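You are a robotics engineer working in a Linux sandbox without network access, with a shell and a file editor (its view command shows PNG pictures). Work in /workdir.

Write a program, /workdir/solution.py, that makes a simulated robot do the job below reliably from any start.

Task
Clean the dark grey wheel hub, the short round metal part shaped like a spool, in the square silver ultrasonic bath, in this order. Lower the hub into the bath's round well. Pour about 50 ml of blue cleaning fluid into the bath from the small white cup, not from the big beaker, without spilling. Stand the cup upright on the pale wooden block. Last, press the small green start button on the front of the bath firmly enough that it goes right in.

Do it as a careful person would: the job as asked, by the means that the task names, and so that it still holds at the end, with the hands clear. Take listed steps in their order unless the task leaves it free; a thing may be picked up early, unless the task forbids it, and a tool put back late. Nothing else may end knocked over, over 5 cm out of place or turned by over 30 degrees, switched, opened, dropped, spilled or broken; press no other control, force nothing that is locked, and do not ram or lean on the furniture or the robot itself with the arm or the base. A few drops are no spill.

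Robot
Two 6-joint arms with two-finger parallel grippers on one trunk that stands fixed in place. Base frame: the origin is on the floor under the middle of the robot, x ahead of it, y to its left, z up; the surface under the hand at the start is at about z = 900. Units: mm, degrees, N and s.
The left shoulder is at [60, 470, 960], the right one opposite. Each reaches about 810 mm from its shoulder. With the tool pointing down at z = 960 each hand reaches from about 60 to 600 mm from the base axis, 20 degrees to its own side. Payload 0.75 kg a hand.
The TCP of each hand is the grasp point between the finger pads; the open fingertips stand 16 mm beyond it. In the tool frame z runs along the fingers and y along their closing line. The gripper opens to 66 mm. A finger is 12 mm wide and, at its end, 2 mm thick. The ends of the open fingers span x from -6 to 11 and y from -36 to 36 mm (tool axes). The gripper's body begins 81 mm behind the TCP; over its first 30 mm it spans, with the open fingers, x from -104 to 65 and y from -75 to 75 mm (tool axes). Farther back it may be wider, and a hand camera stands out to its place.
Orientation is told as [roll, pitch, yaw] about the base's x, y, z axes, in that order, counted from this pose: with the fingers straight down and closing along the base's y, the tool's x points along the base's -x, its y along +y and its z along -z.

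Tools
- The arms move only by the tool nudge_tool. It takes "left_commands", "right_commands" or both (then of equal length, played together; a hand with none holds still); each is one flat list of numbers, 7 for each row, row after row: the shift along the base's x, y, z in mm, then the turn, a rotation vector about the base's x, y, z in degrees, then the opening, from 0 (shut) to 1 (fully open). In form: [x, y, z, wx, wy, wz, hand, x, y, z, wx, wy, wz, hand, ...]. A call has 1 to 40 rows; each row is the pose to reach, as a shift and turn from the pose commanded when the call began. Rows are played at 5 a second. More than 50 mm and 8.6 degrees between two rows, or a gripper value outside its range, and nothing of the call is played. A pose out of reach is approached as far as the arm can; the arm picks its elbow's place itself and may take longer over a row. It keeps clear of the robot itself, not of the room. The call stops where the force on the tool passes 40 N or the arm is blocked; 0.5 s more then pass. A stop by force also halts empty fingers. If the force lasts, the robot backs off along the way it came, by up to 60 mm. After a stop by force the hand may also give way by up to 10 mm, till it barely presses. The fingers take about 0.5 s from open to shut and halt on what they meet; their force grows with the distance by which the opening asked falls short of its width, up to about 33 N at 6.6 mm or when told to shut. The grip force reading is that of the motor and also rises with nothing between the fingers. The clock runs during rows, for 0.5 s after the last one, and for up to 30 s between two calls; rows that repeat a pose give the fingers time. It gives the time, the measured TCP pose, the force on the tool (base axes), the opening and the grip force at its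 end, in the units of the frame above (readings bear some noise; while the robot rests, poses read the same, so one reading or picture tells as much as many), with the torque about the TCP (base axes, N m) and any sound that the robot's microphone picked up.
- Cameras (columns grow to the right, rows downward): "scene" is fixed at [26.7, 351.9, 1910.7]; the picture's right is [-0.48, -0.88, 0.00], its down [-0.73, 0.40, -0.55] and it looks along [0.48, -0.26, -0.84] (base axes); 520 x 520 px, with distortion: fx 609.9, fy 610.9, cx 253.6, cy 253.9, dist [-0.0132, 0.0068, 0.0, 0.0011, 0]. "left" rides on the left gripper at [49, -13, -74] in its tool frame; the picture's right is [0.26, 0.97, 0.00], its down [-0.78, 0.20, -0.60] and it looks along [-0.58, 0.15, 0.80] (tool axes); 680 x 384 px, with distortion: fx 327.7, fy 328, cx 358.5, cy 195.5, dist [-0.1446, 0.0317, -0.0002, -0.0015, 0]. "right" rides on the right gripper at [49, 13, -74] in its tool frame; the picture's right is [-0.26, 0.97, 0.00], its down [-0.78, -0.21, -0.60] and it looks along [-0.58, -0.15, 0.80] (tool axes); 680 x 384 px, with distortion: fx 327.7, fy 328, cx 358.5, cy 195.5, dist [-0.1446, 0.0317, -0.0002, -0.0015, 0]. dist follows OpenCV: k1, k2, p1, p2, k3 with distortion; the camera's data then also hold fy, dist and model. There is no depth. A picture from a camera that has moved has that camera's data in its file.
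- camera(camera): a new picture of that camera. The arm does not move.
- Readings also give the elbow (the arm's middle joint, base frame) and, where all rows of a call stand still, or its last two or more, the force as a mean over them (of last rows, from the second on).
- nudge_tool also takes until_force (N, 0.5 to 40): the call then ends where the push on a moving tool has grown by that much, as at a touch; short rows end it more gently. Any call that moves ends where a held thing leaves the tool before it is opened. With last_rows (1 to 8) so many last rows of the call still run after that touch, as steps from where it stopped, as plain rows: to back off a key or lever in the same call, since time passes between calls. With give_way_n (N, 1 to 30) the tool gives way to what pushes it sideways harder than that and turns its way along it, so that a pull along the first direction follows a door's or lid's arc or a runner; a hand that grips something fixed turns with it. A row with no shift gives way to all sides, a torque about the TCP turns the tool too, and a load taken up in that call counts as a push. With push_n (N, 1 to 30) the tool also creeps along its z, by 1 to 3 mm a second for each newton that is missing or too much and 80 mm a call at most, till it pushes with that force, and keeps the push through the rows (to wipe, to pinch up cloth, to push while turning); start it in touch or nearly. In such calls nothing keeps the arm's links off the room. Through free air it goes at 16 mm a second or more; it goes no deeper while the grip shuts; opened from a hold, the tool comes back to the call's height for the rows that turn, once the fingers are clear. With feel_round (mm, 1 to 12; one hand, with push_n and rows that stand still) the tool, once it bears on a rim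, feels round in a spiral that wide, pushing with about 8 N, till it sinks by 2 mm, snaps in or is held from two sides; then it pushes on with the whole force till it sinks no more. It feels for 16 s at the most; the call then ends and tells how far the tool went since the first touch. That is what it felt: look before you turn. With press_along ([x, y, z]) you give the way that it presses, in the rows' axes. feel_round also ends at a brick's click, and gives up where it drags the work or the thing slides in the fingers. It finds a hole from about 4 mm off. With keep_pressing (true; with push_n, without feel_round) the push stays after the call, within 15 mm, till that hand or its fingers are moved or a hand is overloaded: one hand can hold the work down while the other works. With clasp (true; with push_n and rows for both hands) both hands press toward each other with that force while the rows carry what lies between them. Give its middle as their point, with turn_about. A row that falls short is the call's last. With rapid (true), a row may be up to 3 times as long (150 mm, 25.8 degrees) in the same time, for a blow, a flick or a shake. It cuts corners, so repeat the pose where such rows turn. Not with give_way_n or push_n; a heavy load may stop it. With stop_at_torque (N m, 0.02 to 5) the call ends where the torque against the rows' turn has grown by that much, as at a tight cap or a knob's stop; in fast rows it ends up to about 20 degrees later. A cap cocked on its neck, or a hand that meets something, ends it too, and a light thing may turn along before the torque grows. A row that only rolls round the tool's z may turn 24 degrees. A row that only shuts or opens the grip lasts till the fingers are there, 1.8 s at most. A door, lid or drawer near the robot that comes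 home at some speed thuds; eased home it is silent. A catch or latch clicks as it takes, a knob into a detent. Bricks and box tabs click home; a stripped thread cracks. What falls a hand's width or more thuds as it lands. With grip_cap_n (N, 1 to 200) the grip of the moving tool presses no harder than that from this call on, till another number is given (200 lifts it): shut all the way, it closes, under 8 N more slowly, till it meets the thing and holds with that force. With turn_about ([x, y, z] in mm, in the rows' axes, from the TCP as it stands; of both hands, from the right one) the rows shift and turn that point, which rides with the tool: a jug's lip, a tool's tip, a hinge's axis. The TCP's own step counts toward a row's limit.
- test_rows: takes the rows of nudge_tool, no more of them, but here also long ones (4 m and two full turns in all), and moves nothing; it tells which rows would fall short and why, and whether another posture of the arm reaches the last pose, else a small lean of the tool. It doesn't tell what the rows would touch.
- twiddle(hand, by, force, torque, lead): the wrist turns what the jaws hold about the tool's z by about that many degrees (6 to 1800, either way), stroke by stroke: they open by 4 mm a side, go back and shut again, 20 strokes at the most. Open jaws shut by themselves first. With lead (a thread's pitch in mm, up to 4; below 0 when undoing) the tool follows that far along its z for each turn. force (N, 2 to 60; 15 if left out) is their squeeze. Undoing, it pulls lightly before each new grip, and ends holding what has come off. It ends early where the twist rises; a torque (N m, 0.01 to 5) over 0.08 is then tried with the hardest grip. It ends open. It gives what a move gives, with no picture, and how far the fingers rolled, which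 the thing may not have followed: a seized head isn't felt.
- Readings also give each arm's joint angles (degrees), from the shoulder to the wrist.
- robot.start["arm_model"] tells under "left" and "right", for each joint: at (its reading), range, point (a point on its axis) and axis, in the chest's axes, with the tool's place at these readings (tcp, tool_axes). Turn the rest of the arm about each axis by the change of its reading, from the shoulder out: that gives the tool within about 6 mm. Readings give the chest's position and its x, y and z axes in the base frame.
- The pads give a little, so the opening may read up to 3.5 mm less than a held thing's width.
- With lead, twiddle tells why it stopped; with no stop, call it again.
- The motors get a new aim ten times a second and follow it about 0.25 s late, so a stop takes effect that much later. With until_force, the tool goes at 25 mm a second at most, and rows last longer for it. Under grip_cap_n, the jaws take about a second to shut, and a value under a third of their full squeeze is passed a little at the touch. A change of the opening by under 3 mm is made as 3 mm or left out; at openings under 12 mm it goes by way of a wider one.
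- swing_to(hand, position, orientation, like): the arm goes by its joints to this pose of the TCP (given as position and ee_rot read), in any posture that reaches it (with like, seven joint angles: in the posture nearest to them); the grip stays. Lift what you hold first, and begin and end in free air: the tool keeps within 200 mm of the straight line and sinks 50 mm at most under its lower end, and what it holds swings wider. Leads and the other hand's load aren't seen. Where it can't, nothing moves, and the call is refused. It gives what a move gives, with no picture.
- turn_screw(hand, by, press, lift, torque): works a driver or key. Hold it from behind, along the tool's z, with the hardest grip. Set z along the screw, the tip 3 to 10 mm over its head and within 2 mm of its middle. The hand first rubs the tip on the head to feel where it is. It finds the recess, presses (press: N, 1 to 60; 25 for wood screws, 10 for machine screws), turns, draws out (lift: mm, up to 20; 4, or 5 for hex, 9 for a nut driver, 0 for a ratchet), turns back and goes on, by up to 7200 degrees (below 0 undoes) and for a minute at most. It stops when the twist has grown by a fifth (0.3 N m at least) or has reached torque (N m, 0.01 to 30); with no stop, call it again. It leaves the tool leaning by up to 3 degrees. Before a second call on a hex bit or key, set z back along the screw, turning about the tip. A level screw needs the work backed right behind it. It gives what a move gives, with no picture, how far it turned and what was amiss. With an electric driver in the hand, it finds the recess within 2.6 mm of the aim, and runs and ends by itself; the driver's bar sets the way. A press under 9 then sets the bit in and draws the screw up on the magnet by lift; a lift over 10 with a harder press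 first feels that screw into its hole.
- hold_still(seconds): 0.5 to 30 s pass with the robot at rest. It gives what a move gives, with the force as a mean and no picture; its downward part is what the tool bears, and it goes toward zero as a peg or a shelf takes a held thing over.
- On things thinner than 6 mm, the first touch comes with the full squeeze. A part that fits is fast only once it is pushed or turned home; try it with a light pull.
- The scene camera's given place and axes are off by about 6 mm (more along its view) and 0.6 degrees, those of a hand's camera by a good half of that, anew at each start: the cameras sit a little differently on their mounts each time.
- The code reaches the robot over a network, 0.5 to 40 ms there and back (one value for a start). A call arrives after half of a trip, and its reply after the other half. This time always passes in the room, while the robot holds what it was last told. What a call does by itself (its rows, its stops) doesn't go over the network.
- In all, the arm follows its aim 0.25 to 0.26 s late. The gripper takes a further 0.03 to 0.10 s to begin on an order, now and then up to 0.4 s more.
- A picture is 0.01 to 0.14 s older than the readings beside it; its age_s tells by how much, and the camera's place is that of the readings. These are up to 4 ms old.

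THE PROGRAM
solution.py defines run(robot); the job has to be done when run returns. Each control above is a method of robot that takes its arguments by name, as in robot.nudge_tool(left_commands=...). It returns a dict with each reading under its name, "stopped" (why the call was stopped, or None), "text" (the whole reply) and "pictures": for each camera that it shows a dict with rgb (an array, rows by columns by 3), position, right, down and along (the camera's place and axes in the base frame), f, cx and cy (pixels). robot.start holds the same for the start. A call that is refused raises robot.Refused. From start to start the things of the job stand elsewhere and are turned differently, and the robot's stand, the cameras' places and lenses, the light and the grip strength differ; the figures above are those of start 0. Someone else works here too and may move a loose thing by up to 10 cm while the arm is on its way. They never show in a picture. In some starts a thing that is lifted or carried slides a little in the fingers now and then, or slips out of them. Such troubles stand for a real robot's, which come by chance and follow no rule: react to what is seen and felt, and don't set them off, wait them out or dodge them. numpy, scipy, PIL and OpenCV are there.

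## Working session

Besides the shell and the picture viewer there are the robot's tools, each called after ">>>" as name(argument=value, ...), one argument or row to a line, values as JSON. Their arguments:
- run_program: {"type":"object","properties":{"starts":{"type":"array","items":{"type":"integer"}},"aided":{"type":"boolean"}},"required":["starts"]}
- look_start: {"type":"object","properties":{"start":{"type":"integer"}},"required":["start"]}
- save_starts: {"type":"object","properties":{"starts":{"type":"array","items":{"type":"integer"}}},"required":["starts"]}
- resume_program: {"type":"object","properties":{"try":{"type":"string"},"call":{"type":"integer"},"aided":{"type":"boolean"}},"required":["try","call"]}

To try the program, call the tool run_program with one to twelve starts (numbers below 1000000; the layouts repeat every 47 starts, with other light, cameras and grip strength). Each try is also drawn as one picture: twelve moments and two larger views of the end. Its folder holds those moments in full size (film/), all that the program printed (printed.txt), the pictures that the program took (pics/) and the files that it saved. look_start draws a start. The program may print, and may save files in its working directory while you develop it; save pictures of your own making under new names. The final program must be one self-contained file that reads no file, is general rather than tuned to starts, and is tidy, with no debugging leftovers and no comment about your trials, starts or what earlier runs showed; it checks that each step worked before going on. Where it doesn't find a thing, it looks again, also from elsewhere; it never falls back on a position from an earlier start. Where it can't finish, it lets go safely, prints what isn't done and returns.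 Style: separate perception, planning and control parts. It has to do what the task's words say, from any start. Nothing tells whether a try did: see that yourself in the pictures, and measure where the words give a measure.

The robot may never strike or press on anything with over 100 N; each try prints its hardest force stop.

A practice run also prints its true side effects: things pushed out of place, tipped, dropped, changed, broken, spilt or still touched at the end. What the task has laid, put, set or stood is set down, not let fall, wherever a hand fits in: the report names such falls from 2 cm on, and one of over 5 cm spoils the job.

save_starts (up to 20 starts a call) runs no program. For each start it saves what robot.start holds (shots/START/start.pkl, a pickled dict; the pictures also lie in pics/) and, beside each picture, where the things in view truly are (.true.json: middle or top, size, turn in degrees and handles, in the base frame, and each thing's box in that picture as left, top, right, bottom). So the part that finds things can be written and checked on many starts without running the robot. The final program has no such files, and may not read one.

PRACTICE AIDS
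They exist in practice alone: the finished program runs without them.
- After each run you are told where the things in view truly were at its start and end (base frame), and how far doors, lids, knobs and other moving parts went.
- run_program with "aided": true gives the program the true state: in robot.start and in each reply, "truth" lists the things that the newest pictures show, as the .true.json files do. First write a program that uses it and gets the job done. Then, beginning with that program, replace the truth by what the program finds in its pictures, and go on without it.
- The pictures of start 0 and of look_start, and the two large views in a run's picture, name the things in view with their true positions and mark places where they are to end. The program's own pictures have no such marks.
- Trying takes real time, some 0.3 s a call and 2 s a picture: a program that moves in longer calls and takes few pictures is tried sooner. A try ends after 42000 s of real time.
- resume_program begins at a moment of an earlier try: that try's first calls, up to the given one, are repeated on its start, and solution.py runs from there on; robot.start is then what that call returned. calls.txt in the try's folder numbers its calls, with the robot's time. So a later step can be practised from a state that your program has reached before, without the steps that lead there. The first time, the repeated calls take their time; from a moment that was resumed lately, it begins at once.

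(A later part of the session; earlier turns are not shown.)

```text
truly, at the start (base frame, mm): wheel hub with a proud bearing middle [313.0, 223.0, 922.0], turned -1.0 degrees; ultrasonic bath middle [616.0, 200.0, 970.0], turned -90.0 degrees; degreaser cup middle [415.0, 65.0, 935.0], turned -111.0 degrees; pine offcut middle [311.0, -48.0, 917.0], turned -8.0 degrees; ultrasonic bath start button middle [510.0, 135.0, 935.0], slid to -0.0 (shut 0.0, open 4.0); beaker of cleaning fluid middle [418.0, 380.0, 965.0], turned 90.0 degrees; tarnished brass strip middle [279.0, -465.0, 906.0], turned 90.0 degrees; red charger lead middle [401.0, 565.0, 908.0]; red charger clip middle [438.0, 610.0, 946.0], turned 90.0 degrees; oily rag middle [320.0, 294.0, 902.0], its own corners [[375.0, 267.0, 901.0], [373.0, 267.0, 903.0], [265.0, 269.0, 903.0], [266.0, 269.0, 901.0]], 72% lying open; hub bearing middle [313.0, 223.0, 950.0], slid to 0.0 (shut 0.0, open 9.0); rusty steel bar middle [338.0, -250.0, 906.0], turned -90.0 degrees; greasy sprocket middle [310.0, -700.0, 901.0], turned 90.0 degrees; car charger dial middle [597.0, 608.0, 975.0], turned to 0.0 degrees (shut 0.0, open 140.0); black charger lead middle [401.0, 735.0, 908.0]; bench polisher switch middle [565.0, -250.0, 934.0], turned to -14.0 degrees (shut -14.0, open 14.0)
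truly, at the end (base frame, mm): wheel hub with a proud bearing middle [598.0, 167.0, 996.0], turned -1.0 degrees; ultrasonic bath middle [616.0, 200.0, 970.0], turned -90.0 degrees; degreaser cup middle [311.0, -49.0, 969.0], turned -123.0 degrees; pine offcut middle [311.0, -48.0, 917.0], turned -8.0 degrees; ultrasonic bath start button middle [510.0, 135.0, 935.0], slid to -0.0 (shut 0.0, open 4.0); hub bearing middle [598.0, 167.0, 1024.0], slid to 0.0 (shut 0.0, open 9.0); oily rag middle [320.0, 294.0, 902.0], its own corners [[375.0, 267.0, 901.0], [373.0, 267.0, 903.0], [265.0, 269.0, 903.0], [266.0, 269.0, 901.0]], 72% lying open; beaker of cleaning fluid middle [418.0, 380.0, 965.0], turned 90.0 degrees; tarnished brass strip middle [279.0, -465.0, 906.0], turned 90.0 degrees; rusty steel bar middle [338.0, -250.0, 906.0], turned -90.0 degrees; ultrasonic bath cord middle [798.0, 174.0, 938.0]; bench polisher switch middle [565.0, -250.0, 934.0], turned to -14.0 degrees (shut -14.0, open 14.0); wire wheel and mop middle [638.0, -250.0, 1030.0], turned to 0.0 degrees (shut 0.0, open 360.0); ultrasonic bath plug middle [837.0, 150.0, 1080.0], turned -90.0 degrees; greasy sprocket middle [310.0, -700.0, 901.0], turned 90.0 degrees; red charger lead middle [401.0, 565.0, 908.0]
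truly, parts that move: ultrasonic bath start button slides from 0 (shut) to 4 (open) mm: -0 at the start, -0 to 4 on the way, -0 at the end; hub bearing slides from 0 (shut) to 9 (open) mm: 0 at the start, 0 to 0 on the way, 0 at the end; car charger dial turns from 0 (shut) to 140 (open) degrees: 0 at the start, 0 to 0 on the way, 0 at the end; bench polisher switch turns from -14 (shut) to 14 (open) degrees: -14 at the start, -14 to -14 on the way, -14 at the end; wire wheel and mop turns from 0 (shut) to 360 (open) degrees: 0 at the start, 0 to 0 on the way, 0 at the end; earth strips drawer slides from 0 (shut) to 115 (open) mm: 0 at the start, 0 to 0 on the way, 0 at the end; speaker strips drawer slides from 0 (shut) to 115 (open) mm: 0 at the start, 0 to 0 on the way, 0 at the end; speaker relays drawer slides from 0 (shut) to 115 (open) mm: 0 at the start, 0 to 0 on the way, 0 at the end
POUR t 87.0 V 89.6 last 64.8
LEFT 38.2 poured 51.4 t 94.7
PRESS 7.0 [ 2.8 -4.6 -2.3] ['click'] [-15.4, 10.0, 0.6] t 105.3
DONE t 106.9

start 8: the program ran to its end; ended at 128 s after 98 calls; force stops 0; side effects: none; picture: runs/025_start8/film.png
truly, at the start (base frame, mm): wheel hub with a proud bearing middle [289.0, 196.0, 922.0], turned 97.0 degrees; ultrasonic bath middle [628.0, 256.0, 970.0], turned -108.0 degrees; degreaser cup middle [438.0, 114.0, 935.0], turned -128.0 degrees; pine offcut middle [289.0, -27.0, 917.0], turned 102.0 degrees; ultrasonic bath start button middle [507.0, 227.0, 935.0], slid to -0.0 (shut 0.0, open 4.0); beaker of cleaning fluid middle [418.0, 380.0, 965.0], turned 90.0 degrees; tarnished brass strip middle [279.0, -465.0, 906.0], turned 90.0 degrees; red charger lead middle [401.0, 565.0, 908.0]; red charger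 clip middle [438.0, 610.0, 946.0], turned 90.0 degrees; oily rag middle [320.0, 294.0, 902.0], its own corners [[375.0, 267.0, 901.0], [373.0, 267.0, 903.0], [265.0, 269.0, 903.0], [266.0, 269.0, 901.0]], 72% lying open; rusty steel bar middle [338.0, -250.0, 906.0], turned -90.0 degrees; hub bearing middle [289.0, 196.0, 950.0], slid to 0.0 (shut 0.0, open 9.0); greasy sprocket middle [310.0, -700.0, 901.0], turned 90.0 degrees; car charger dial middle [597.0, 608.0, 975.0], turned to 0.0 degrees (shut 0.0, open 140.0); black charger lead middle [401.0, 735.0, 908.0]; bench polisher switch middle [565.0, -250.0, 934.0], turned to -14.0 degrees (shut -14.0, open 14.0)
truly, at the end (base frame, mm): wheel hub with a proud bearing middle [619.0, 224.0, 996.0], turned 114.0 degrees; ultrasonic bath middle [629.0, 255.0, 970.0], turned -108.0 degrees; degreaser cup middle [289.0, -31.0, 969.0], turned -150.0 degrees; pine offcut middle [289.0, -27.0, 917.0], turned 102.0 degrees; ultrasonic bath start button middle [509.0, 226.0, 935.0], slid to -0.0 (shut 0.0, open 4.0); beaker of cleaning fluid middle [418.0, 380.0, 965.0], turned 90.0 degrees; oily rag middle [320.0, 294.0, 902.0], its own corners [[375.0, 267.0, 901.0], [373.0, 267.0, 903.0], [265.0, 269.0, 903.0], [266.0, 269.0, 901.0]], 72% lying open; hub bearing middle [619.0, 224.0, 1024.0], slid to 0.0 (shut 0.0, open 9.0); tarnished brass strip middle [279.0, -465.0, 906.0], turned 90.0 degrees; rusty steel bar middle [338.0, -250.0, 906.0], turned -90.0 degrees; red charger lead middle [401.0, 565.0, 908.0]; ultrasonic bath cord middle [802.0, 179.0, 938.0]; bench polisher switch middle [565.0, -250.0, 934.0], turned to -14.0 degrees (shut -14.0, open 14.0); wire wheel and mop middle [638.0, -250.0, 1030.0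], turned to 0.0 degrees (shut 0.0, open 360.0); car charger dial middle [597.0, 608.0, 975.0], turned to 0.0 degrees (shut 0.0, open 140.0); ultrasonic bath plug middle [837.0, 150.0, 1080.0], turned -90.0 degrees
truly, parts that move: ultrasonic bath start button slides from 0 (shut) to 4 (open) mm: -0 at the start, -0 to 4 on the way, -0 at the end; hub bearing slides from 0 (shut) to 9 (open) mm: 0 at the start, 0 to 0 on the way, 0 at the end; car charger dial turns from 0 (shut) to 140 (open) degrees: 0 at the start, 0 to 0 on the way, 0 at the end; bench polisher switch turns from -14 (shut) to 14 (open) degrees: -14 at the start, -14 to -14 on the way, -14 at the end; wire wheel and mop turns from 0 (shut) to 360 (open) degrees: 0 at the start, 0 to 0 on the way, 0 at the end; bell strips drawer slides from 0 (shut) to 115 (open) mm: 0 at the start, 0 to 0 on the way, 0 at the end; earth strips drawer slides from 0 (shut) to 115 (open) mm: 0 at the start, 0 to 0 on the way, 0 at the end; speaker strips drawer slides from 0 (shut) to 115 (open) mm: 0 at the start, 0 to 0 on the way, 0 at the end
SETBACK 24.6 the hub is no longer where it was
POUR t 109.0 V 87.8 last 65.5
LEFT 37.1 poured 50.6 t 116.3
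PRESS 7.0 [ 3.6 -2.1 -5.4] ['click'] [-18.8, 11.4, 1.5] t 126.6
DONE t 128.1

start 9: the program ran to its end; ended at 127 s after 81 calls; force stops 2, the hardest at 40 N; side effects: none; picture: runs/025_start9/film.png
truly, at the start (base frame, mm): wheel hub with a proud bearing middle [307.0, 212.0, 922.0], turned 171.0 degrees; ultrasonic bath middle [649.0, 183.0, 970.0], turned -88.0 degrees; degreaser cup middle [460.0, 129.0, 935.0], turned 167.0 degrees; pine offcut middle [272.0, 50.0, 917.0], turned -59.0 degrees; ultrasonic bath start button middle [544.0, 115.0, 935.0], slid to -0.0 (shut 0.0, open 4.0); beaker of cleaning fluid middle [418.0, 380.0, 965.0], turned 90.0 degrees; tarnished brass strip middle [279.0, -465.0, 906.0], turned 90.0 degrees; red charger lead middle [401.0, 565.0, 908.0]; red charger clip middle [438.0, 610.0, 946.0], turned 90.0 degrees; oily rag middle [320.0, 294.0, 902.0], its own corners [[375.0, 267.0, 901.0], [373.0, 267.0, 903.0], [265.0, 269.0, 903.0], [266.0, 269.0, 901.0]], 72% lying open; hub bearing middle [307.0, 212.0, 950.0], slid to 0.0 (shut 0.0, open 9.0); greasy sprocket middle [310.0, -700.0, 901.0], turned 90.0 degrees; rusty steel bar middle [338.0, -250.0, 906.0], turned -90.0 degrees; car charger dial middle [597.0, 608.0, 975.0], turned to 0.0 degrees (shut 0.0, open 140.0); black charger lead middle [401.0, 735.0, 908.0]; bench polisher switch middle [565.0, -250.0, 934.0], turned to -14.0 degrees (shut -14.0, open 14.0)
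truly, at the end (base frame, mm): wheel hub with a proud bearing middle [668.0, 220.0, 996.0], turned 179.0 degrees; ultrasonic bath middle [649.0, 183.0, 970.0], turned -88.0 degrees; degreaser cup middle [281.0, 49.0, 969.0], turned 138.0 degrees; pine offcut middle [272.0, 50.0, 917.0], turned -58.0 degrees; ultrasonic bath start button middle [544.0, 115.0, 935.0], slid to -0.0 (shut 0.0, open 4.0); hub bearing middle [668.0, 220.0, 1024.0], slid to 0.0 (shut 0.0, open 9.0); oily rag middle [320.0, 294.0, 902.0], its own corners [[375.0, 267.0, 901.0], [373.0, 267.0, 903.0], [265.0, 269.0, 903.0], [266.0, 269.0, 901.0]], 72% lying open; beaker of cleaning fluid middle [418.0, 380.0, 965.0], turned 90.0 degrees; tarnished brass strip middle [279.0, -465.0, 906.0], turned 90.0 degrees; rusty steel bar middle [338.0, -250.0, 906.0], turned -90.0 degrees; ultrasonic bath cord middle [819.0, 165.0, 938.0]; ultrasonic bath plug middle [837.0, 150.0, 1080.0], turned -90.0 degrees; bench polisher switch middle [565.0, -250.0, 934.0], turned to -14.0 degrees (shut -14.0, open 14.0); wire wheel and mop middle [638.0, -250.0, 1030.0], turned to 0.0 degrees (shut 0.0, open 360.0); greasy sprocket middle [310.0, -700.0, 901.0], turned 90.0 degrees
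truly, parts that move: ultrasonic bath start button slides from 0 (shut) to 4 (open) mm: -0 at the start, -0 to 4 on the way, -0 at the end; hub bearing slides from 0 (shut) to 9 (open) mm: 0 at the start, 0 to 0 on the way, 0 at the end; car charger dial turns from 0 (shut) to 140 (open) degrees: 0 at the start, 0 to 0 on the way, 0 at the end; bench polisher switch turns from -14 (shut) to 14 (open) degrees: -14 at the start, -14 to -14 on the way, -14 at the end; wire wheel and mop turns from 0 (shut) to 360 (open) degrees: 0 at the start, 0 to 0 on the way, 0 at the end; earth strips drawer slides from 0 (shut) to 115 (open) mm: 0 at the start, 0 to 0 on the way, 0 at the end; bell strips drawer slides from 0 (shut) to 115 (open) mm: 0 at the start, 0 to 0 on the way, 0 at the end; speaker strips drawer slides from 0 (shut) to 115 (open) mm: 0 at the start, 0 to 0 on the way, 0 at the end
POUR t 108.5 V 95.2 last 62.6
LEFT 52.0 poured 43.3 t 115.3
PRESS 7.0 [ 1.7 -7.2 -2.9] ['click'] [-20.8, 15.9, 0.9] t 126.0
DONE t 127.5

start 10: the program ran to its end; ended at 130 s after 81 calls; force stops 0; side effects: none; picture: runs/025_start10/film.png
truly, at the start (base frame, mm): wheel hub with a proud bearing middle [310.0, 259.0, 922.0], turned -48.0 degrees; ultrasonic bath middle [616.0, 250.0, 970.0], turned -90.0 degrees; degreaser cup middle [425.0, 111.0, 935.0], turned 88.0 degrees; pine offcut middle [449.0, -82.0, 917.0], turned -92.0 degrees; ultrasonic bath start button middle [510.0, 185.0, 935.0], slid to -0.0 (shut 0.0, open 4.0); beaker of cleaning fluid middle [418.0, 430.0, 965.0], turned 90.0 degrees; tarnished brass strip middle [279.0, -415.0, 906.0], turned 90.0 degrees; oily rag middle [320.0, 344.0, 902.0], its own corners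 [[375.0, 317.0, 901.0], [373.0, 317.0, 903.0], [265.0, 319.0, 903.0], [266.0, 319.0, 901.0]], 72% lying open; hub bearing middle [310.0, 259.0, 950.0], slid to 0.0 (shut 0.0, open 9.0); red charger lead middle [401.0, 615.0, 908.0]; greasy sprocket middle [310.0, -650.0, 901.0], turned 90.0 degrees; rusty steel bar middle [338.0, -200.0, 906.0], turned -90.0 degrees; car charger dial middle [597.0, 658.0, 975.0], turned to 0.0 degrees (shut 0.0, open 140.0); drill chuck middle [518.0, -800.0, 1243.0], turned to 0.0 degrees (shut 0.0, open 360.0); black charger lead middle [401.0, 785.0, 908.0]; drill quill middle [518.0, -800.0, 1319.0], slid to -0.0 (shut 0.0, open 60.0)
truly, at the end (base frame, mm): wheel hub with a proud bearing middle [603.0, 214.0, 996.0], turned -61.0 degrees; ultrasonic bath middle [616.0, 250.0, 970.0], turned -90.0 degrees; degreaser cup middle [440.0, -50.0, 969.0], turned 67.0 degrees; pine offcut middle [449.0, -82.0, 917.0], turned -92.0 degrees; ultrasonic bath start button middle [510.0, 185.0, 935.0], slid to -0.0 (shut 0.0, open 4.0); hub bearing middle [603.0, 214.0, 1024.0], slid to 0.0 (shut 0.0, open 9.0); beaker of cleaning fluid middle [418.0, 430.0, 965.0], turned 90.0 degrees; tarnished brass strip middle [279.0, -415.0, 906.0], turned 90.0 degrees; rusty steel bar middle [338.0, -200.0, 906.0], turned -90.0 degrees; ultrasonic bath cord middle [798.0, 224.0, 938.0]; bench polisher switch middle [565.0, -200.0, 934.0], turned to -14.0 degrees (shut -14.0, open 14.0); wire wheel and mop middle [638.0, -200.0, 1030.0], turned to 0.0 degrees (shut 0.0, open 360.0); greasy sprocket middle [310.0, -650.0, 901.0], turned 90.0 degrees; ultrasonic bath plug middle [837.0, 200.0, 1080.0], turned -90.0 degrees; red charger lead middle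 [401.0, 615.0, 908.0]
truly, parts that move: ultrasonic bath start button slides from 0 (shut) to 4 (open) mm: -0 at the start, -0 to 4 on the way, -0 at the end; hub bearing slides from 0 (shut) to 9 (open) mm: 0 at the start, 0 to 0 on the way, 0 at the end; car charger dial turns from 0 (shut) to 140 (open) degrees: 0 at the start, 0 to 0 on the way, 0 at the end; drill chuck turns from 0 (shut) to 360 (open) degrees: 0 at the start, 0 to 0 on the way, 0 at the end; drill quill slides from 0 (shut) to 60 (open) mm: -0 at the start, -0 to -0 on the way, -0 at the end; bench polisher switch turns from -14 (shut) to 14 (open) degrees: -14 at the start, -14 to -14 on the way, -14 at the end; earth strips drawer slides from 0 (shut) to 115 (open) mm: 0 at the start, 0 to 0 on the way, 0 at the end; bell strips drawer slides from 0 (shut) to 115 (open) mm: 0 at the start, 0 to 0 on the way, 0 at the end
POUR t 102.8 V 80.3 last 68.5
LEFT 28.6 poured 51.7 t 113.4
PRESS 7.0 [ 2.1 -4.8 -2.8] ['click'] [-18.9, 9.9, 0.5] t 128.8
DONE t 130.4

start 11: the program ran to its end; ended at 142 s after 95 calls; force stops 0; side effects: none; picture: runs/025_start11/film.png
truly, at the start (base frame, mm): wheel hub with a proud bearing middle [371.0, 128.0, 922.0], turned -2.0 degrees; ultrasonic bath middle [702.0, 207.0, 970.0], turned -97.0 degrees; degreaser cup middle [497.0, 102.0, 935.0], turned -131.0 degrees; pine offcut middle [323.0, -11.0, 917.0], turned 121.0 degrees; ultrasonic bath start button middle [588.0, 156.0, 935.0], slid to -0.0 (shut 0.0, open 4.0); tarnished brass strip middle [329.0, -465.0, 906.0], turned 90.0 degrees; beaker of cleaning fluid middle [468.0, 380.0, 965.0], turned 90.0 degrees; red charger lead middle [451.0, 565.0, 908.0];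 red charger clip middle [488.0, 610.0, 946.0], turned 90.0 degrees; oily rag middle [370.0, 294.0, 902.0], its own corners [[425.0, 267.0, 901.0], [423.0, 267.0, 903.0], [315.0, 269.0, 903.0], [316.0, 269.0, 901.0]], 72% lying open; rusty steel bar middle [388.0, -250.0, 906.0], turned -90.0 degrees; greasy sprocket middle [360.0, -700.0, 901.0], turned 90.0 degrees; black charger clip middle [488.0, 690.0, 946.0], turned 90.0 degrees; black charger lead middle [451.0, 735.0, 908.0]; hub bearing middle [371.0, 128.0, 950.0], slid to 0.0 (shut 0.0, open 9.0); car charger dial middle [647.0, 608.0, 975.0], turned to 0.0 degrees (shut 0.0, open 140.0)
truly, at the end (base frame, mm): wheel hub with a proud bearing middle [699.0, 239.0, 996.0], turned -1.0 degrees; ultrasonic bath middle [702.0, 207.0, 970.0], turned -97.0 degrees; degreaser cup middle [327.0, -11.0, 969.0], turned -154.0 degrees; pine offcut middle [323.0, -11.0, 917.0], turned 121.0 degrees; ultrasonic bath start button middle [588.0, 156.0, 935.0], slid to -0.0 (shut 0.0, open 4.0); hub bearing middle [699.0, 239.0, 1024.0], slid to 0.0 (shut 0.0, open 9.0); oily rag middle [370.0, 294.0, 902.0], its own corners [[425.0, 267.0, 901.0], [423.0, 267.0, 903.0], [315.0, 269.0, 903.0], [316.0, 269.0, 901.0]], 72% lying open; beaker of cleaning fluid middle [468.0, 380.0, 965.0], turned 90.0 degrees; tarnished brass strip middle [329.0, -465.0, 906.0], turned 90.0 degrees; rusty steel bar middle [388.0, -250.0, 906.0], turned -90.0 degrees; ultrasonic bath cord middle [870.0, 166.0, 938.0]; ultrasonic bath plug middle [887.0, 150.0, 1080.0], turned -90.0 degrees; bench polisher switch middle [615.0, -250.0, 934.0], turned to -14.0 degrees (shut -14.0, open 14.0); red charger lead middle [451.0, 565.0, 908.0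]; wire wheel and mop middle [688.0, -250.0, 1030.0], turned to 0.0 degrees (shut 0.0, open 360.0); greasy sprocket middle [360.0, -700.0, 901.0], turned 90.0 degrees
truly, parts that move: ultrasonic bath start button slides from 0 (shut) to 4 (open) mm: -0 at the start, -0 to 4 on the way, -0 at the end; hub bearing slides from 0 (shut) to 9 (open) mm: 0 at the start, 0 to 0 on the way, 0 at the end; car charger dial turns from 0 (shut) to 140 (open) degrees: 0 at the start, 0 to 0 on the way, 0 at the end; bench polisher switch turns from -14 (shut) to 14 (open) degrees: -14 at the start, -14 to -14 on the way, -14 at the end; earth strips drawer slides from 0 (shut) to 115 (open) mm: 0 at the start, 0 to 0 on the way, 0 at the end; bell strips drawer slides from 0 (shut) to 115 (open) mm: 0 at the start, 0 to 0 on the way, 0 at the end; wire wheel and mop turns from 0 (shut) to 360 (open) degrees: 0 at the start, 0 to 0 on the way, 0 at the end; speaker strips drawer slides from 0 (shut) to 115 (open) mm: 0 at the start, 0 to 0 on the way, 0 at the end
SETBACK 25.8 the hub is no longer where it was
POUR t 123.2 V 83.8 last 67.1
LEFT 33.1 poured 50.8 t 130.4
PRESS 7.0 [ 1.3 -3.3 -6.2] ['click'] [-18.5, 10.9, 2.6] t 140.3
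DONE t 141.8

start 12: the program ran to its end; ended at 170 s after 101 calls; force stops 0; side effects: hub shell was dropped, not set down; picture: runs/025_start12/film.png
truly, at the start (base frame, mm): wheel hub with a proud bearing middle [322.0, 116.0, 922.0], turned 141.0 degrees; ultrasonic bath middle [692.0, 261.0, 970.0], turned -104.0 degrees; degreaser cup middle [514.0, 61.0, 935.0], turned 87.0 degrees; pine offcut middle [293.0, -73.0, 917.0], turned -26.0 degrees; ultrasonic bath start button middle [573.0, 222.0, 935.0], slid to -0.0 (shut 0.0, open 4.0); beaker of cleaning fluid middle [418.0, 380.0, 965.0], turned 90.0 degrees; tarnished brass strip middle [279.0, -465.0, 906.0], turned 90.0 degrees; red charger lead middle [401.0, 565.0, 908.0]; red charger clip middle [438.0, 610.0, 946.0], turned 90.0 degrees; oily rag middle [320.0, 294.0, 902.0], its own corners [[375.0, 267.0, 901.0], [373.0, 267.0, 903.0], [265.0, 269.0, 903.0], [266.0, 269.0, 901.0]], 72% lying open; rusty steel bar middle [338.0, -250.0, 906.0], turned -90.0 degrees; greasy sprocket middle [310.0, -700.0, 901.0], turned 90.0 degrees; car charger dial middle [597.0, 608.0, 975.0], turned to 0.0 degrees (shut 0.0, open 140.0); black charger lead middle [401.0, 735.0, 908.0]; bench polisher switch middle [565.0, -250.0, 934.0], turned to -14.0 degrees (shut -14.0, open 14.0); hub bearing middle [322.0, 116.0, 950.0], slid to 0.0 (shut 0.0, open 9.0)
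truly, at the end (base frame, mm): wheel hub with a proud bearing middle [655.0, 286.0, 1007.0], turned -105.0 degrees; ultrasonic bath middle [692.0, 261.0, 970.0], turned -104.0 degrees; degreaser cup middle [514.0, 61.0, 935.0], turned 87.0 degrees; pine offcut middle [293.0, -73.0, 917.0], turned -26.0 degrees; ultrasonic bath start button middle [573.0, 222.0, 935.0], slid to -0.0 (shut 0.0, open 4.0); tarnished brass strip middle [279.0, -465.0, 906.0], turned 90.0 degrees; rusty steel bar middle [338.0, -250.0, 906.0], turned -90.0 degrees; oily rag middle [320.0, 294.0, 902.0], its own corners [[375.0, 267.0, 901.0], [373.0, 267.0, 903.0], [265.0, 269.0, 903.0], [266.0, 269.0, 901.0]], 72% lying open; bench polisher switch middle [565.0, -250.0, 934.0], turned to -14.0 degrees (shut -14.0, open 14.0); wire wheel and mop middle [638.0, -250.0, 1030.0], turned to 0.0 degrees (shut 0.0, open 360.0); beaker of cleaning fluid middle [418.0, 380.0, 965.0], turned 90.0 degrees; greasy sprocket middle [310.0, -700.0, 901.0], turned 90.0 degrees
truly, parts that move: ultrasonic bath start button slides from 0 (shut) to 4 (open) mm: -0 at the start, -0 to -0 on the way, -0 at the end; car charger dial turns from 0 (shut) to 140 (open) degrees: 0 at the start, 0 to 0 on the way, 0 at the end; bench polisher switch turns from -14 (shut) to 14 (open) degrees: -14 at the start, -14 to -14 on the way, -14 at the end; hub bearing slides from 0 (shut) to 9 (open) mm: 0 at the start, 0 to 0 on the way, -0 at the end; wire wheel and mop turns from 0 (shut) to 360 (open) degrees: 0 at the start, 0 to 0 on the way, 0 at the end; bell strips drawer slides from 0 (shut) to 115 (open) mm: 0 at the start, 0 to 0 on the way, 0 at the end; earth strips drawer slides from 0 (shut) to 115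 (open) mm: 0 at the start, 0 to 0 on the way, 0 at the end; trailer strips drawer slides from 0 (shut) to 115 (open) mm: 0 at the start, 0 to 0 on the way, 0 at the end
SETBACK 49.6 stopped in row 11 (left hand): the held thing left the tool; the commanded pose is now the measured one
SETBACK 78.8 the hub is nowhere to be seen
SETBACK 108.6 the hub is nowhere to be seen
SETBACK 138.5 the hub is nowhere to be seen
SETBACK 168.4 the hub is nowhere to be seen
NOT DONE lower the hub into the well

start 13: the program ran to its end; ended at 137 s after 98 calls; force stops 0; side effects: none; picture: runs/025_start13/film.png
truly, at the start (base frame, mm): wheel hub with a proud bearing middle [311.0, 75.0, 922.0], turned 130.0 degrees; ultrasonic bath middle [643.0, 134.0, 970.0], turned -108.0 degrees; degreaser cup middle [446.0, 16.0, 935.0], turned 5.0 degrees; pine offcut middle [497.0, -145.0, 917.0], turned -77.0 degrees; ultrasonic bath start button middle [522.0, 104.0, 935.0], slid to -0.0 (shut 0.0, open 4.0); tarnished brass strip middle [329.0, -465.0, 906.0], turned 90.0 degrees; beaker of cleaning fluid middle [468.0, 380.0, 965.0], turned 90.0 degrees; red charger lead middle [451.0, 565.0, 908.0]; red charger clip middle [488.0, 610.0, 946.0], turned 90.0 degrees; oily rag middle [370.0, 294.0, 902.0], its own corners [[425.0, 267.0, 901.0], [423.0, 267.0, 903.0], [315.0, 269.0, 903.0], [316.0, 269.0, 901.0]], 72% lying open; rusty steel bar middle [388.0, -250.0, 906.0], turned -90.0 degrees; greasy sprocket middle [360.0, -700.0, 901.0], turned 90.0 degrees; black charger lead middle [451.0, 735.0, 908.0]; car charger dial middle [647.0, 608.0, 975.0], turned to 0.0 degrees (shut 0.0, open 140.0); bench polisher switch middle [615.0, -250.0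, 934.0], turned to -14.0 degrees (shut -14.0, open 14.0); hub bearing middle [311.0, 75.0, 950.0], slid to 0.0 (shut 0.0, open 9.0)
truly, at the end (base frame, mm): wheel hub with a proud bearing middle [618.0, 108.0, 996.0], turned 145.0 degrees; ultrasonic bath middle [643.0, 134.0, 970.0], turned -107.0 degrees; degreaser cup middle [483.0, -115.0, 969.0], turned -7.0 degrees; pine offcut middle [497.0, -145.0, 917.0], turned -77.0 degrees; ultrasonic bath start button middle [523.0, 103.0, 935.0], slid to -0.0 (shut 0.0, open 4.0); hub bearing middle [618.0, 108.0, 1024.0], slid to 0.0 (shut 0.0, open 9.0); oily rag middle [370.0, 294.0, 902.0], its own corners [[425.0, 267.0, 901.0], [423.0, 267.0, 903.0], [315.0, 269.0, 903.0], [316.0, 269.0, 901.0]], 72% lying open; beaker of cleaning fluid middle [468.0, 380.0, 965.0], turned 90.0 degrees; tarnished brass strip middle [329.0, -465.0, 906.0], turned 90.0 degrees; rusty steel bar middle [388.0, -250.0, 906.0], turned -90.0 degrees; ultrasonic bath cord middle [830.0, 119.0, 942.0]; bench polisher switch middle [615.0, -250.0, 934.0], turned to -14.0 degrees (shut -14.0, open 14.0); wire wheel and mop middle [688.0, -250.0, 1030.0], turned to 0.0 degrees (shut 0.0, open 360.0); greasy sprocket middle [360.0, -700.0, 901.0], turned 90.0 degrees; ultrasonic bath plug middle [887.0, 150.0, 1080.0], turned -90.0 degrees; red charger lead middle [451.0, 565.0, 908.0]
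truly, parts that move: ultrasonic bath start button slides from 0 (shut) to 4 (open) mm: -0 at the start, -0 to 4 on the way, -0 at the end; car charger dial turns from 0 (shut) to 140 (open) degrees: 0 at the start, 0 to 0 on the way, 0 at the end; bench polisher switch turns from -14 (shut) to 14 (open) degrees: -14 at the start, -14 to -14 on the way, -14 at the end; hub bearing slides from 0 (shut) to 9 (open) mm: 0 at the start, 0 to 0 on the way, 0 at the end; earth strips drawer slides from 0 (shut) to 115 (open) mm: 0 at the start, 0 to 0 on the way, 0 at the end; bell strips drawer slides from 0 (shut) to 115 (open) mm: 0 at the start, 0 to 0 on the way, 0 at the end; wire wheel and mop turns from 0 (shut) to 360 (open) degrees: 0 at the start, 0 to 0 on the way, 0 at the end; speaker strips drawer slides from 0 (shut) to 115 (open) mm: 0 at the start, 0 to 0 on the way, 0 at the end
SETBACK 29.9 the hub is no longer where it was
POUR t 115.2 V 98.1 last 61.5
LEFT 48.0 poured 50.1 t 123.0
PRESS 7.0 [ 2.2 -2.1 -6.6] ['click'] [-17.7, 13.6, 1.7] t 135.1
DONE t 136.7

start 24: the program ran to its end; ended at 134 s after 88 calls; force stops 0; side effects: none; picture: runs/025_start24/film.png
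truly, at the start (base frame, mm): wheel hub with a proud bearing middle [286.0, 90.0, 922.0], turned 144.0 degrees; ultrasonic bath middle [674.0, 178.0, 970.0], turned -84.0 degrees; degreaser cup middle [468.0, 121.0, 935.0], turned -147.0 degrees; pine offcut middle [260.0, -116.0, 917.0], turned 94.0 degrees; ultrasonic bath start button middle [575.0, 102.0, 935.0], slid to -0.0 (shut 0.0, open 4.0); beaker of cleaning fluid middle [418.0, 380.0, 965.0], turned 90.0 degrees; tarnished brass strip middle [279.0, -465.0, 906.0], turned 90.0 degrees; red charger lead middle [401.0, 565.0, 908.0]; red charger clip middle [438.0, 610.0, 946.0], turned 90.0 degrees; oily rag middle [320.0, 294.0, 902.0], its own corners [[375.0, 267.0, 901.0], [373.0, 267.0, 903.0], [265.0, 269.0, 903.0], [266.0, 269.0, 901.0]], 72% lying open; black charger clip middle [438.0, 690.0, 946.0], turned 90.0 degrees; rusty steel bar middle [338.0, -250.0, 906.0], turned -90.0 degrees; greasy sprocket middle [310.0, -700.0, 901.0], turned 90.0 degrees; car charger dial middle [597.0, 608.0, 975.0], turned to 0.0 degrees (shut 0.0, open 140.0); black charger lead middle [401.0, 735.0, 908.0]; wire wheel and mop middle [638.0, -250.0, 1030.0], turned to 0.0 degrees (shut 0.0, open 360.0)
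truly, at the end (base frame, mm): wheel hub with a proud bearing middle [650.0, 157.0, 996.0], turned 174.0 degrees; ultrasonic bath middle [674.0, 178.0, 970.0], turned -84.0 degrees; degreaser cup middle [263.0, -116.0, 969.0], turned -177.0 degrees; pine offcut middle [260.0, -116.0, 917.0], turned 94.0 degrees; ultrasonic bath start button middle [575.0, 102.0, 935.0], slid to -0.0 (shut 0.0, open 4.0); hub bearing middle [650.0, 157.0, 1024.0], slid to 0.0 (shut 0.0, open 9.0); oily rag middle [320.0, 294.0, 902.0], its own corners [[375.0, 267.0, 901.0], [373.0, 267.0, 903.0], [265.0, 269.0, 903.0], [266.0, 269.0, 901.0]], 72% lying open; rusty steel bar middle [338.0, -250.0, 906.0], turned -90.0 degrees; tarnished brass strip middle [279.0, -465.0, 906.0], turned 90.0 degrees; beaker of cleaning fluid middle [418.0, 380.0, 965.0], turned 90.0 degrees; ultrasonic bath cord middle [824.0, 174.0, 938.0]; ultrasonic bath plug middle [837.0, 150.0, 1080.0], turned -90.0 degrees; bench polisher switch middle [565.0, -250.0, 934.0], turned to -14.0 degrees (shut -14.0, open 14.0); wire wheel and mop middle [638.0, -250.0, 1030.0], turned to 0.0 degrees (shut 0.0, open 360.0); speaker strips drawer middle [767.0, 98.0, 1323.0], slid to 0.0 (shut 0.0, open 115.0)
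truly, parts that move: ultrasonic bath start button slides from 0 (shut) to 4 (open) mm: -0 at the start, -0 to 4 on the way, -0 at the end; car charger dial turns from 0 (shut) to 140 (open) degrees: 0 at the start, 0 to 0 on the way, 0 at the end; wire wheel and mop turns from 0 (shut) to 360 (open) degrees: 0 at the start, 0 to 0 on the way, 0 at the end; hub bearing slides from 0 (shut) to 9 (open) mm: 0 at the start, 0 to 0 on the way, 0 at the end; earth strips drawer slides from 0 (shut) to 115 (open) mm: 0 at the start, 0 to 0 on the way, 0 at the end; bell strips drawer slides from 0 (shut) to 115 (open) mm: 0 at the start, 0 to 0 on the way, 0 at the end; speaker strips drawer slides from 0 (shut) to 115 (open) mm: 0 at the start, 0 to 0 on the way, 0 at the end; speaker relays drawer slides from 0 (shut) to 115 (open) mm: 0 at the start, 0 to 0 on the way, 0 at the end
POUR t 111.8 V 71.9 last 71.9
LEFT 18.6 poured 53.3 t 121.8
PRESS 7.0 [ 1.5 -6.  -0.6] ['click'] [-18.3, 15.0, 0.5] t 132.5
DONE t 134.1

start 27: the program ran to its end; ended at 122 s after 81 calls; force stops 0; side effects: none; picture: runs/025_start27/film.png
truly, at the start (base frame, mm): wheel hub with a proud bearing middle [306.0, 112.0, 922.0], turned 161.0 degrees; ultrasonic bath middle [688.0, 165.0, 970.0], turned -92.0 degrees; degreaser cup middle [503.0, 204.0, 935.0], turned 32.0 degrees; pine offcut middle [330.0, -53.0, 917.0], turned -58.0 degrees; ultrasonic bath start button middle [580.0, 103.0, 935.0], slid to -0.0 (shut 0.0, open 4.0); tarnished brass strip middle [329.0, -465.0, 906.0], turned 90.0 degrees; beaker of cleaning fluid middle [468.0, 380.0, 965.0], turned 90.0 degrees; red charger lead middle [451.0, 565.0, 908.0]; red charger clip middle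 [488.0, 610.0, 946.0], turned 90.0 degrees; oily rag middle [370.0, 294.0, 902.0], its own corners [[425.0, 267.0, 901.0], [423.0, 267.0, 903.0], [315.0, 269.0, 903.0], [316.0, 269.0, 901.0]], 72% lying open; greasy sprocket middle [360.0, -700.0, 901.0], turned 90.0 degrees; rusty steel bar middle [388.0, -250.0, 906.0], turned -90.0 degrees; black charger lead middle [451.0, 735.0, 908.0]; hub bearing middle [306.0, 112.0, 950.0], slid to 0.0 (shut 0.0, open 9.0); car charger dial middle [647.0, 608.0, 975.0], turned to 0.0 degrees (shut 0.0, open 140.0); bench polisher switch middle [615.0, -250.0, 934.0], turned to -14.0 degrees (shut -14.0, open 14.0)
truly, at the end (base frame, mm): wheel hub with a proud bearing middle [688.0, 157.0, 996.0], turned -163.0 degrees; ultrasonic bath middle [724.0, 163.0, 970.0], turned -92.0 degrees; degreaser cup middle [332.0, -53.0, 969.0], turned -7.0 degrees; pine offcut middle [330.0, -53.0, 917.0], turned -58.0 degrees; ultrasonic bath start button middle [616.0, 102.0, 935.0], slid to -0.0 (shut 0.0, open 4.0); hub bearing middle [688.0, 157.0, 1024.0], slid to 0.0 (shut 0.0, open 9.0); oily rag middle [370.0, 294.0, 902.0], its own corners [[425.0, 267.0, 901.0], [423.0, 267.0, 903.0], [315.0, 269.0, 903.0], [316.0, 269.0, 901.0]], 72% lying open; beaker of cleaning fluid middle [468.0, 380.0, 965.0], turned 90.0 degrees; tarnished brass strip middle [329.0, -465.0, 906.0], turned 90.0 degrees; rusty steel bar middle [388.0, -250.0, 906.0], turned -90.0 degrees; ultrasonic bath cord middle [875.0, 153.0, 939.0]; ultrasonic bath plug middle [887.0, 150.0, 1080.0], turned -90.0 degrees; bench polisher switch middle [615.0, -250.0, 934.0], turned to -14.0 degrees (shut -14.0, open 14.0); wire wheel and mop middle [688.0, -250.0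, 1030.0], turned to 0.0 degrees (shut 0.0, open 360.0)
truly, parts that move: ultrasonic bath start button slides from 0 (shut) to 4 (open) mm: -0 at the start, -0 to 4 on the way, -0 at the end; hub bearing slides from 0 (shut) to 9 (open) mm: 0 at the start, 0 to 0 on the way, 0 at the end; car charger dial turns from 0 (shut) to 140 (open) degrees: 0 at the start, 0 to 0 on the way, 0 at the end; bench polisher switch turns from -14 (shut) to 14 (open) degrees: -14 at the start, -14 to -14 on the way, -14 at the end; earth strips drawer slides from 0 (shut) to 115 (open) mm: 0 at the start, 0 to 0 on the way, 0 at the end; speaker strips drawer slides from 0 (shut) to 115 (open) mm: 0 at the start, 0 to 0 on the way, 0 at the end; speaker relays drawer slides from 0 (shut) to 115 (open) mm: 0 at the start, 0 to 0 on the way, 0 at the end; lamp strips drawer slides from 0 (shut) to 115 (open) mm: 0 at the start, 0 to 0 on the way, 0 at the end
POUR t 99.6 V 73.1 last 71.4
LEFT 20.7 poured 52.3 t 109.2
PRESS 7.0 [ 1.8 -3.3 -3.1] ['click'] [-20.4, 14.1, 1.7] t 120.0
DONE t 121.6
```

```bash
cd /workdir && cat dev/track.py && python3 dev/track.py 25.27 25.1 25.3 25.8 25.13 && cut -c1-170 runs/025_start27/out.txt | grep -v offsets | sed -n 15,75p
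```

```text
# track.py runs... : true moves of things that the robot does not carry
exec(open('/workdir/dev/dbg.py').read())
for run in sys.argv[1:]:
  for d in sorted(glob.glob('/workdir/runs/%03d_start%s'%(int(run.split('.')[0]),run.split('.')[1] if '.' in run else '*'))):
    last={}; o=[]
    for k,e in enumerate(pics(d)):
        for t in e['truth'] or []:
            if t['name'] in (N['hub'],N['cup']) or t['name'][-4:] in ('ring','tton','cord'): continue
            c=np.array(t['centre'][:2]); 
            if t['name'] in last and length(c-last[t['name']][0])>1.5: o.append('%s p%d-%d t%.0f-%.0f %s'%(t['name'][-9:],last[t['name']][1],k,last[t['name']][2],e['t'],(c-last[t['name']][0])))
            last[t['name']]=(c,k,e['t'])
    print(d.split('/')[-1],'; '.join(o))
025_start27 onic bath p33-34 t100-109 [20. -1.]
025_start1 
025_start3 
025_start8 
025_start13 
 p10 left hub  at [307.9 109.3 899.6] lean 0.4 sup 0.84 view 0.77 true [306.0, 112.0, 922.0] err [ 2. -3. -0.]
 p11 left hub  at [307.7 109.9 899.6] lean 0.1 sup 0.83 view 0.83 true [306.0, 112.0, 922.0] err [ 2. -2. -0.]
 p12 left hub  at [307.6 110.1 899.6] lean 0.4 sup 0.86 view 0.86 true [306.0, 112.0, 922.0] err [ 2. -2. -0.]
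  off [0.3 0.1 0.8] pinch 8.292682926829269
width 31.2 20.7
 p13 left hub held at [305.4 110.1 923.6] lean 1.0 sup 0.92 view 0.79 true [304.0, 112.0, 946.0] err [ 1. -2.  1.]
     grip [-2.   2.8 63.7] tilt 35.6 width 31.2 t 41.7 pinch 8.536585365853659
  low way [array([506.,  69., 986.])]
 p14 left hub held at [508.7  66.8 923.1] lean 0.4 sup 0.86 view 0.79 true [508.0, 70.0, 946.0] err [ 1. -3.  0.]
     grip [-2.   2.8 63.7] tilt 35.4 width 31.2 t 45.1 pinch 8.292682926829269
 p15 left hub held at [ 639.7  187.3 1074.8] lean 6.5 sup 0.84 view 0.79 true [637.0, 192.0, 1097.0] err [ 3. -5.  6.]
     grip [-2.1  3.  63.7] tilt 35.4 width 31.2 t 49.0 pinch 8.292682926829269
 p16 right bath check at [690.7 161.2 899.9] lean 0.1 sup 0.83 view 0.86 true [688.0, 165.0, 970.0] err [ 3. -4. -0.]
  lower 10.0 [ 2.8 -1.  -2. ] 53.4
 p17 left hub held at [656.9 151.9 973.2] lean 0.1 sup 0.70 view 0.80 true [656.0, 155.0, 996.0] err [ 1. -3. -1.]
     grip [-2.   3.3 63.6] tilt 38.1 width 31.2 t 53.4 pinch 8.536585365853659
 p18 left hub  at [657.6 152.4 972.6] lean 0.6 sup 0.87 view 1.00 true [656.0, 155.0, 996.0] err [ 2. -3. -1.]
 p19 left block  at [330.9 -51.6 898.2] lean 0.4 sup 0.97 view 1.00 true [330.0, -53.0, 917.0] err [ 1.  1. -2.]
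 p20 right block note at [329.1 -43.2 913.1] lean 4.6 sup 0.90 view 1.00 true [330.0, -53.0, 917.0] err [-1. 10. 13.]
 p21 left bath  at [690.  161.8 900.2] lean 0.2 sup 0.83 view 0.76 true [688.0, 165.0, 970.0] err [ 2. -3.  0.]
 p22 right bath note at [703.  152.1 894. ] lean 4.8 sup 0.84 view 0.86 true [688.0, 165.0, 970.0] err [ 15. -13.  -6.]
 p23 left cup  at [503.2 203.4 901.7] lean 0.6 sup 0.92 view 1.00 true [503.0, 204.0, 935.0] err [ 0. -1.  2.]
  fluid 74.35602603220718
 p24 left cup  at [502.1 202.7 901.1] lean 0.3 sup 1.00 view 1.00 true [503.0, 204.0, 935.0] err [-1. -1.  1.]
  fluid 75.60048732060248
 p25 left cup  at [502.5 202.6 899.6] lean 0.2 sup 0.97 view 0.79 true [503.0, 204.0, 935.0] err [-0. -1. -0.]
  fluid 71.8140426789379
  off [-1.3  0.2 -0. ]
 p26 left cup  at [503.7 202.3 901.1] lean 0.1 sup 0.96 view 0.70 true [503.0, 204.0, 935.0] err [ 1. -2.  1.]
  fluid 73.16156956215532
  off [-1.5  1.   0.1]
 p27 left cup  at [503.1 201.4 900.7] lean 0.5 sup 0.96 view 0.65 true [503.0, 204.0, 935.0] err [ 0. -3.  1.]
  fluid 72.4787600150967
  off [ 0.1 -1.2  0.3]
width 59.3 13.0
 p28 left cup held at [506.  205.2 923.5] lean 0.9 sup 0.97 view 0.65 true [505.0, 207.0, 959.0] err [ 1. -2. -0.]
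     grip [-8.   0.5 26.2] tilt 44.9 width 59.3 t 86.4 pinch 0.0
 p29 left cup held at [506.  205.2 923.5] lean 0.8 sup 0.96 view 0.65 true [505.0, 207.0, 959.0] err [ 1. -2. -0.]
     grip [-8.   0.5 26.2] tilt 44.9 width 59.3 t 86.4 pinch 0.0
  fluid 72.5 cup lean 0.8 ('true', 0)
CHECKPOINT pour call 64 t 86.4
 p30 left cup held at [ 663.3  148.2 1067.4] lean 3.4 sup 1.00 view 0.65 true [661.0, 153.0, 1100.0] err [ 2. -5.  4.]
     grip [-8.   0.5 26.2] tilt 44.9 width 59.3 t 94.9 pinch 0.0
  fluid 73.1 cup lean 3.4 ('true', 3)
 p31 right bath check at [688.3 161.  900.2] lean 0.2 sup 0.85 view 0.79 true [688.0, 165.0, 970.0] err [ 0. -4.  0.]
 p32 right block check at [330.4 -53.1 899.8] lean 0.2 sup 0.88 view 1.00 true [330.0, -53.0, 917.0] err [ 0. -0. -0.]
 p33 left cup held at [ 684.2  119.5 1060.1] lean 34.8 sup 0.91 view 0.65 true [690.0, 143.0, 1087.0] err [ -6. -24.  29.]
     grip [-8.1  0.5 26.2] tilt 44.8 width 59.3 t 99.6 pinch 0.0
  cup lean 34.8 ('true', 35)
POUR t 99.6 V 73.1 last 71.4
 p34 left cup held at [327.8 -56.  975.8] lean 0.9 sup 1.00 view 0.65 true [328.0, -54.0, 1011.0] err [-0. -2.  2.]
     grip [-8.   0.6 26.2] tilt 44.9 width 58.9 t 109.2 pinch 0.0
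  fluid 20.7 cup lean 0.9 ('true', 2)
LEFT 20.7 poured 52.3 t 109.2
 p35 right block check at [330.3 -52.9 899.7] lean 0.3 sup 0.81 view 0.86 true [330.0, -53.0, 917.0] err [ 0.  0. -0.]
  lower 10.0 [ 2.4 -2.  -1.2] 110.6
 p36 right cup stands at [332.3 -53.8 935.6] lean 1.1 sup 0.85 view 0.94 true [332.0, -53.0, 969.0] err [ 0. -1.  2.]
 p37 left bath  at [712.7 163.8 899.3] lean 1.7 sup 0.95 view 0.81 true [708.0, 164.0, 970.0] err [ 5. -0. -1.]
PRESS 7.0 [ 1.8 -3.3 -3.1] ['click'] [-20.4, 14.1, 1.7] t 120.0
The hub is in the bath, the fluid poured, the cup on the block and the bath started.
DONE t 121.6
```

```bash
cd /workdir && cut -c1-190 runs/025_start12/out.txt | grep -v offsets | sed -n 12,48p; cat dev/mvs.py; cat dev/gap.py
```

```text
  fluid 83.93546399029202
 p8 left hub  at [320.4 117.7 899.6] lean 0.4 sup 0.87 view 0.76 true [322.0, 116.0, 922.0] err [-2.  2. -0.]
 p9 left hub  at [321.3 117.7 900.7] lean 0.3 sup 0.84 view 0.80 true [322.0, 116.0, 922.0] err [-1.  2.  1.]
 p10 left hub  at [321.4 117.  900.3] lean 0.5 sup 0.84 view 0.85 true [322.0, 116.0, 922.0] err [-1.  1.  0.]
  off [0.1 0.4 0.8] pinch 8.292682926829269
width 30.2 32.8
 p11 left hub held at [321.4 118.8 925.8] lean 0.8 sup 0.85 view 0.78 true [322.0, 118.0, 948.0] err [-1.  1.  1.]
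     grip [-2.1  2.6 63.9] tilt 35.4 width 29.0 t 42.0 pinch 8.292682926829269
  low way [array([494., 206., 991.])]
 p12 left hub held at [498.1 205.8 918.9] lean 0.9 sup 0.84 view 0.78 true [498.0, 205.0, 941.0] err [0. 1. 1.]
     grip [-2.3  2.8 70.5] tilt 36.0 width 28.8 t 45.1 pinch 1.707317073170732
  !! 48.8 {'stopped': 'stopped in row 11 (left hand): the held thing left the tool; the commanded pose is now the measured one'}
Setback: stopped in row 11 (left hand): the held thing left the tool; the commanded pose is now the measured one
SETBACK 49.6 stopped in row 11 (left hand): the held thing left the tool; the commanded pose is now the measured one
 p13 left hub  at [662.1 299.1 963.2] lean 1.2 sup 0.38 view 0.95 true [655.0, 286.0, 1007.0] err [ 7. 13.  0.]
 p14 left hub  at [690.8 281.4 971.3] lean 2.2 sup 0.39 view 1.00 true [655.0, 286.0, 1007.0] err [36. -5.  8.]
 p15 left bath  at [694.7 261.3 899.7] lean 0.2 sup 0.91 view 0.88 true [692.0, 261.0, 970.0] err [ 3.  0. -0.]
 p16 right bath note at [713.2 201.8 894.8] lean 2.1 sup 0.91 view 0.75 true [692.0, 261.0, 970.0] err [ 21. -59.  -5.]
 p17 scene hub  at [ 636.3 -311.8  900. ] lean 0.0 sup 0.42 view 1.00 true [655.0, 286.0, 1007.0] err [ -19. -598.  -63.]
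 p18 left hub sweep at [562.2 234.5 893.3] lean 0.1 sup 0.29 view 1.00 true [655.0, 286.0, 1007.0] err [-93. -51. -70.]
 p19 left hub sweep at [ 592.2 -116.3  916.3] lean 0.6 sup 0.33 view 1.00 true [655.0, 286.0, 1007.0] err [ -63. -402.  -47.]
 p20 left hub sweep at [ 644.2 -338.   897. ] lean 0.7 sup 0.39 view 1.00 true [655.0, 286.0, 1007.0] err [ -11. -624.  -66.]
Setback: the hub is nowhere to be seen
SETBACK 78.8 the hub is nowhere to be seen
 p21 left hub  at [654.1 282.1 962.6] lean 2.7 sup 0.39 view 1.00 true [655.0, 286.0, 1007.0] err [-1. -4. -0.]
 p22 left hub  at [679.7 287.2 970.4] lean 4.1 sup 0.43 view 1.00 true [655.0, 286.0, 1007.0] err [25.  1.  7.]
 p23 left bath  at [693.6 261.6 898.7] lean 0.2 sup 0.92 view 0.88 true [692.0, 261.0, 970.0] err [ 2.  1. -1.]
 p24 right bath note at [733.9 238.5 886.4] lean 1.4 sup 0.88 view 0.81 true [692.0, 261.0, 970.0] err [ 42. -23. -14.]
 p25 scene hub  at [ 636.4 -311.2  900. ] lean 0.0 sup 0.43 view 1.00 true [655.0, 286.0, 1007.0] err [ -19. -597.  -63.]
 p26 left hub sweep at [576.5 227.2 881.6] lean 0.8 sup 0.30 view 1.00 true [655.0, 286.0, 1007.0] err [-78. -59. -81.]
 p27 left hub sweep at [543.2 -91.2 917.5] lean 0.7 sup 0.33 view 1.00 true [655.0, 286.0, 1007.0] err [-112. -377.  -45.]
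 p28 left hub sweep at [ 615.3 -225.2  916.1] lean 0.8 sup 0.39 view 1.00 true [655.0, 286.0, 1007.0] err [ -40. -511.  -47.]
Setback: the hub is nowhere to be seen
SETBACK 108.6 the hub is nowhere to be seen
 p29 left hub  at [662.3 299.5 958.7] lean 0.4 sup 0.38 view 0.97 true [655.0, 286.0, 1007.0] err [ 7. 14. -4.]
 p30 left hub  at [688.2 283.7 964.5] lean 1.5 sup 0.43 view 1.00 true [655.0, 286.0, 1007.0] err [33. -2.  1.]
 p31 left bath  at [694.3 263.  899.8] lean 0.0 sup 0.90 view 0.88 true [692.0, 261.0, 970.0] err [ 2.  2. -0.]
# mvs.py run t0 t1
exec(open('/workdir/dev/dbg.py').read())
s0=pickle.load(open('/workdir/shots/0/start.pkl','rb')); K=Kinematics(s0,'left')
for e in load(sys.argv[1]):
    if e['kind']=='move' and e['side']=='left' and float(sys.argv[2])<=e['reply']['t']<=float(sys.argv[3]):
        r=e['reply']; T=K.forward(e['q']+e['offsets']); C=K.forward(e['cmd'][-1]+e['offsets'])
        print(r['t'],len(e['cmd']),'at',T.at.round(0),'cmd-at',(C.at-T.at).round(0),'q',e['q'].round(0),'lead',(e['cmd'][-1]-e['q']).round(1),'F',r.get('left_force'),'w',r['left_width'],(r['stopped'] or '')[:22],r.get('heard') or '')
# gap.py run t0 t1 : least gaps of hand/cup to the bath along commanded rows
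exec(open('/workdir/dev/dbg.py').read())
s0=pickle.load(open('/workdir/shots/0/start.pkl','rb')); K=Kinematics(s0,'left'); bath=None; grip=None
for e in load(sys.argv[1]):
    if e['kind']=='pic':
        for f in e['fits']:
            if f[0]=='bath' and e['camera']=='left': bath=Pose(f[1],f[2])
            if f[5]=='held': grip=(f[0],Pose(f[1],f[2]).inverse()@Pose(*e['tool']))
    if e['kind']=='move' and e['side']=='left' and float(sys.argv[2])<=e['reply']['t']<=float(sys.argv[3]):
        print(e['reply']['t'],'sag',e['sag'].round(1))
        for c in list(e['cmd'])+[e['q']+e['sag']]:
            T=K.forward(c-e['sag']+e['offsets']); h=hand_points(T,e['reply']['left_width']); g=gaps(BATH,bath,h); b=(T@grip[1].inverse()).place(CUP_BODY if grip[0]=='cup' else HUB_BODY)
            print('  ',c.round(1),bath.local(T.at).round(0),'hand gap %.0f'%g.min(),T.local(h[g.argmin()]).round(0),'load gap %.0f'%gaps(BATH,bath,b).min())
```

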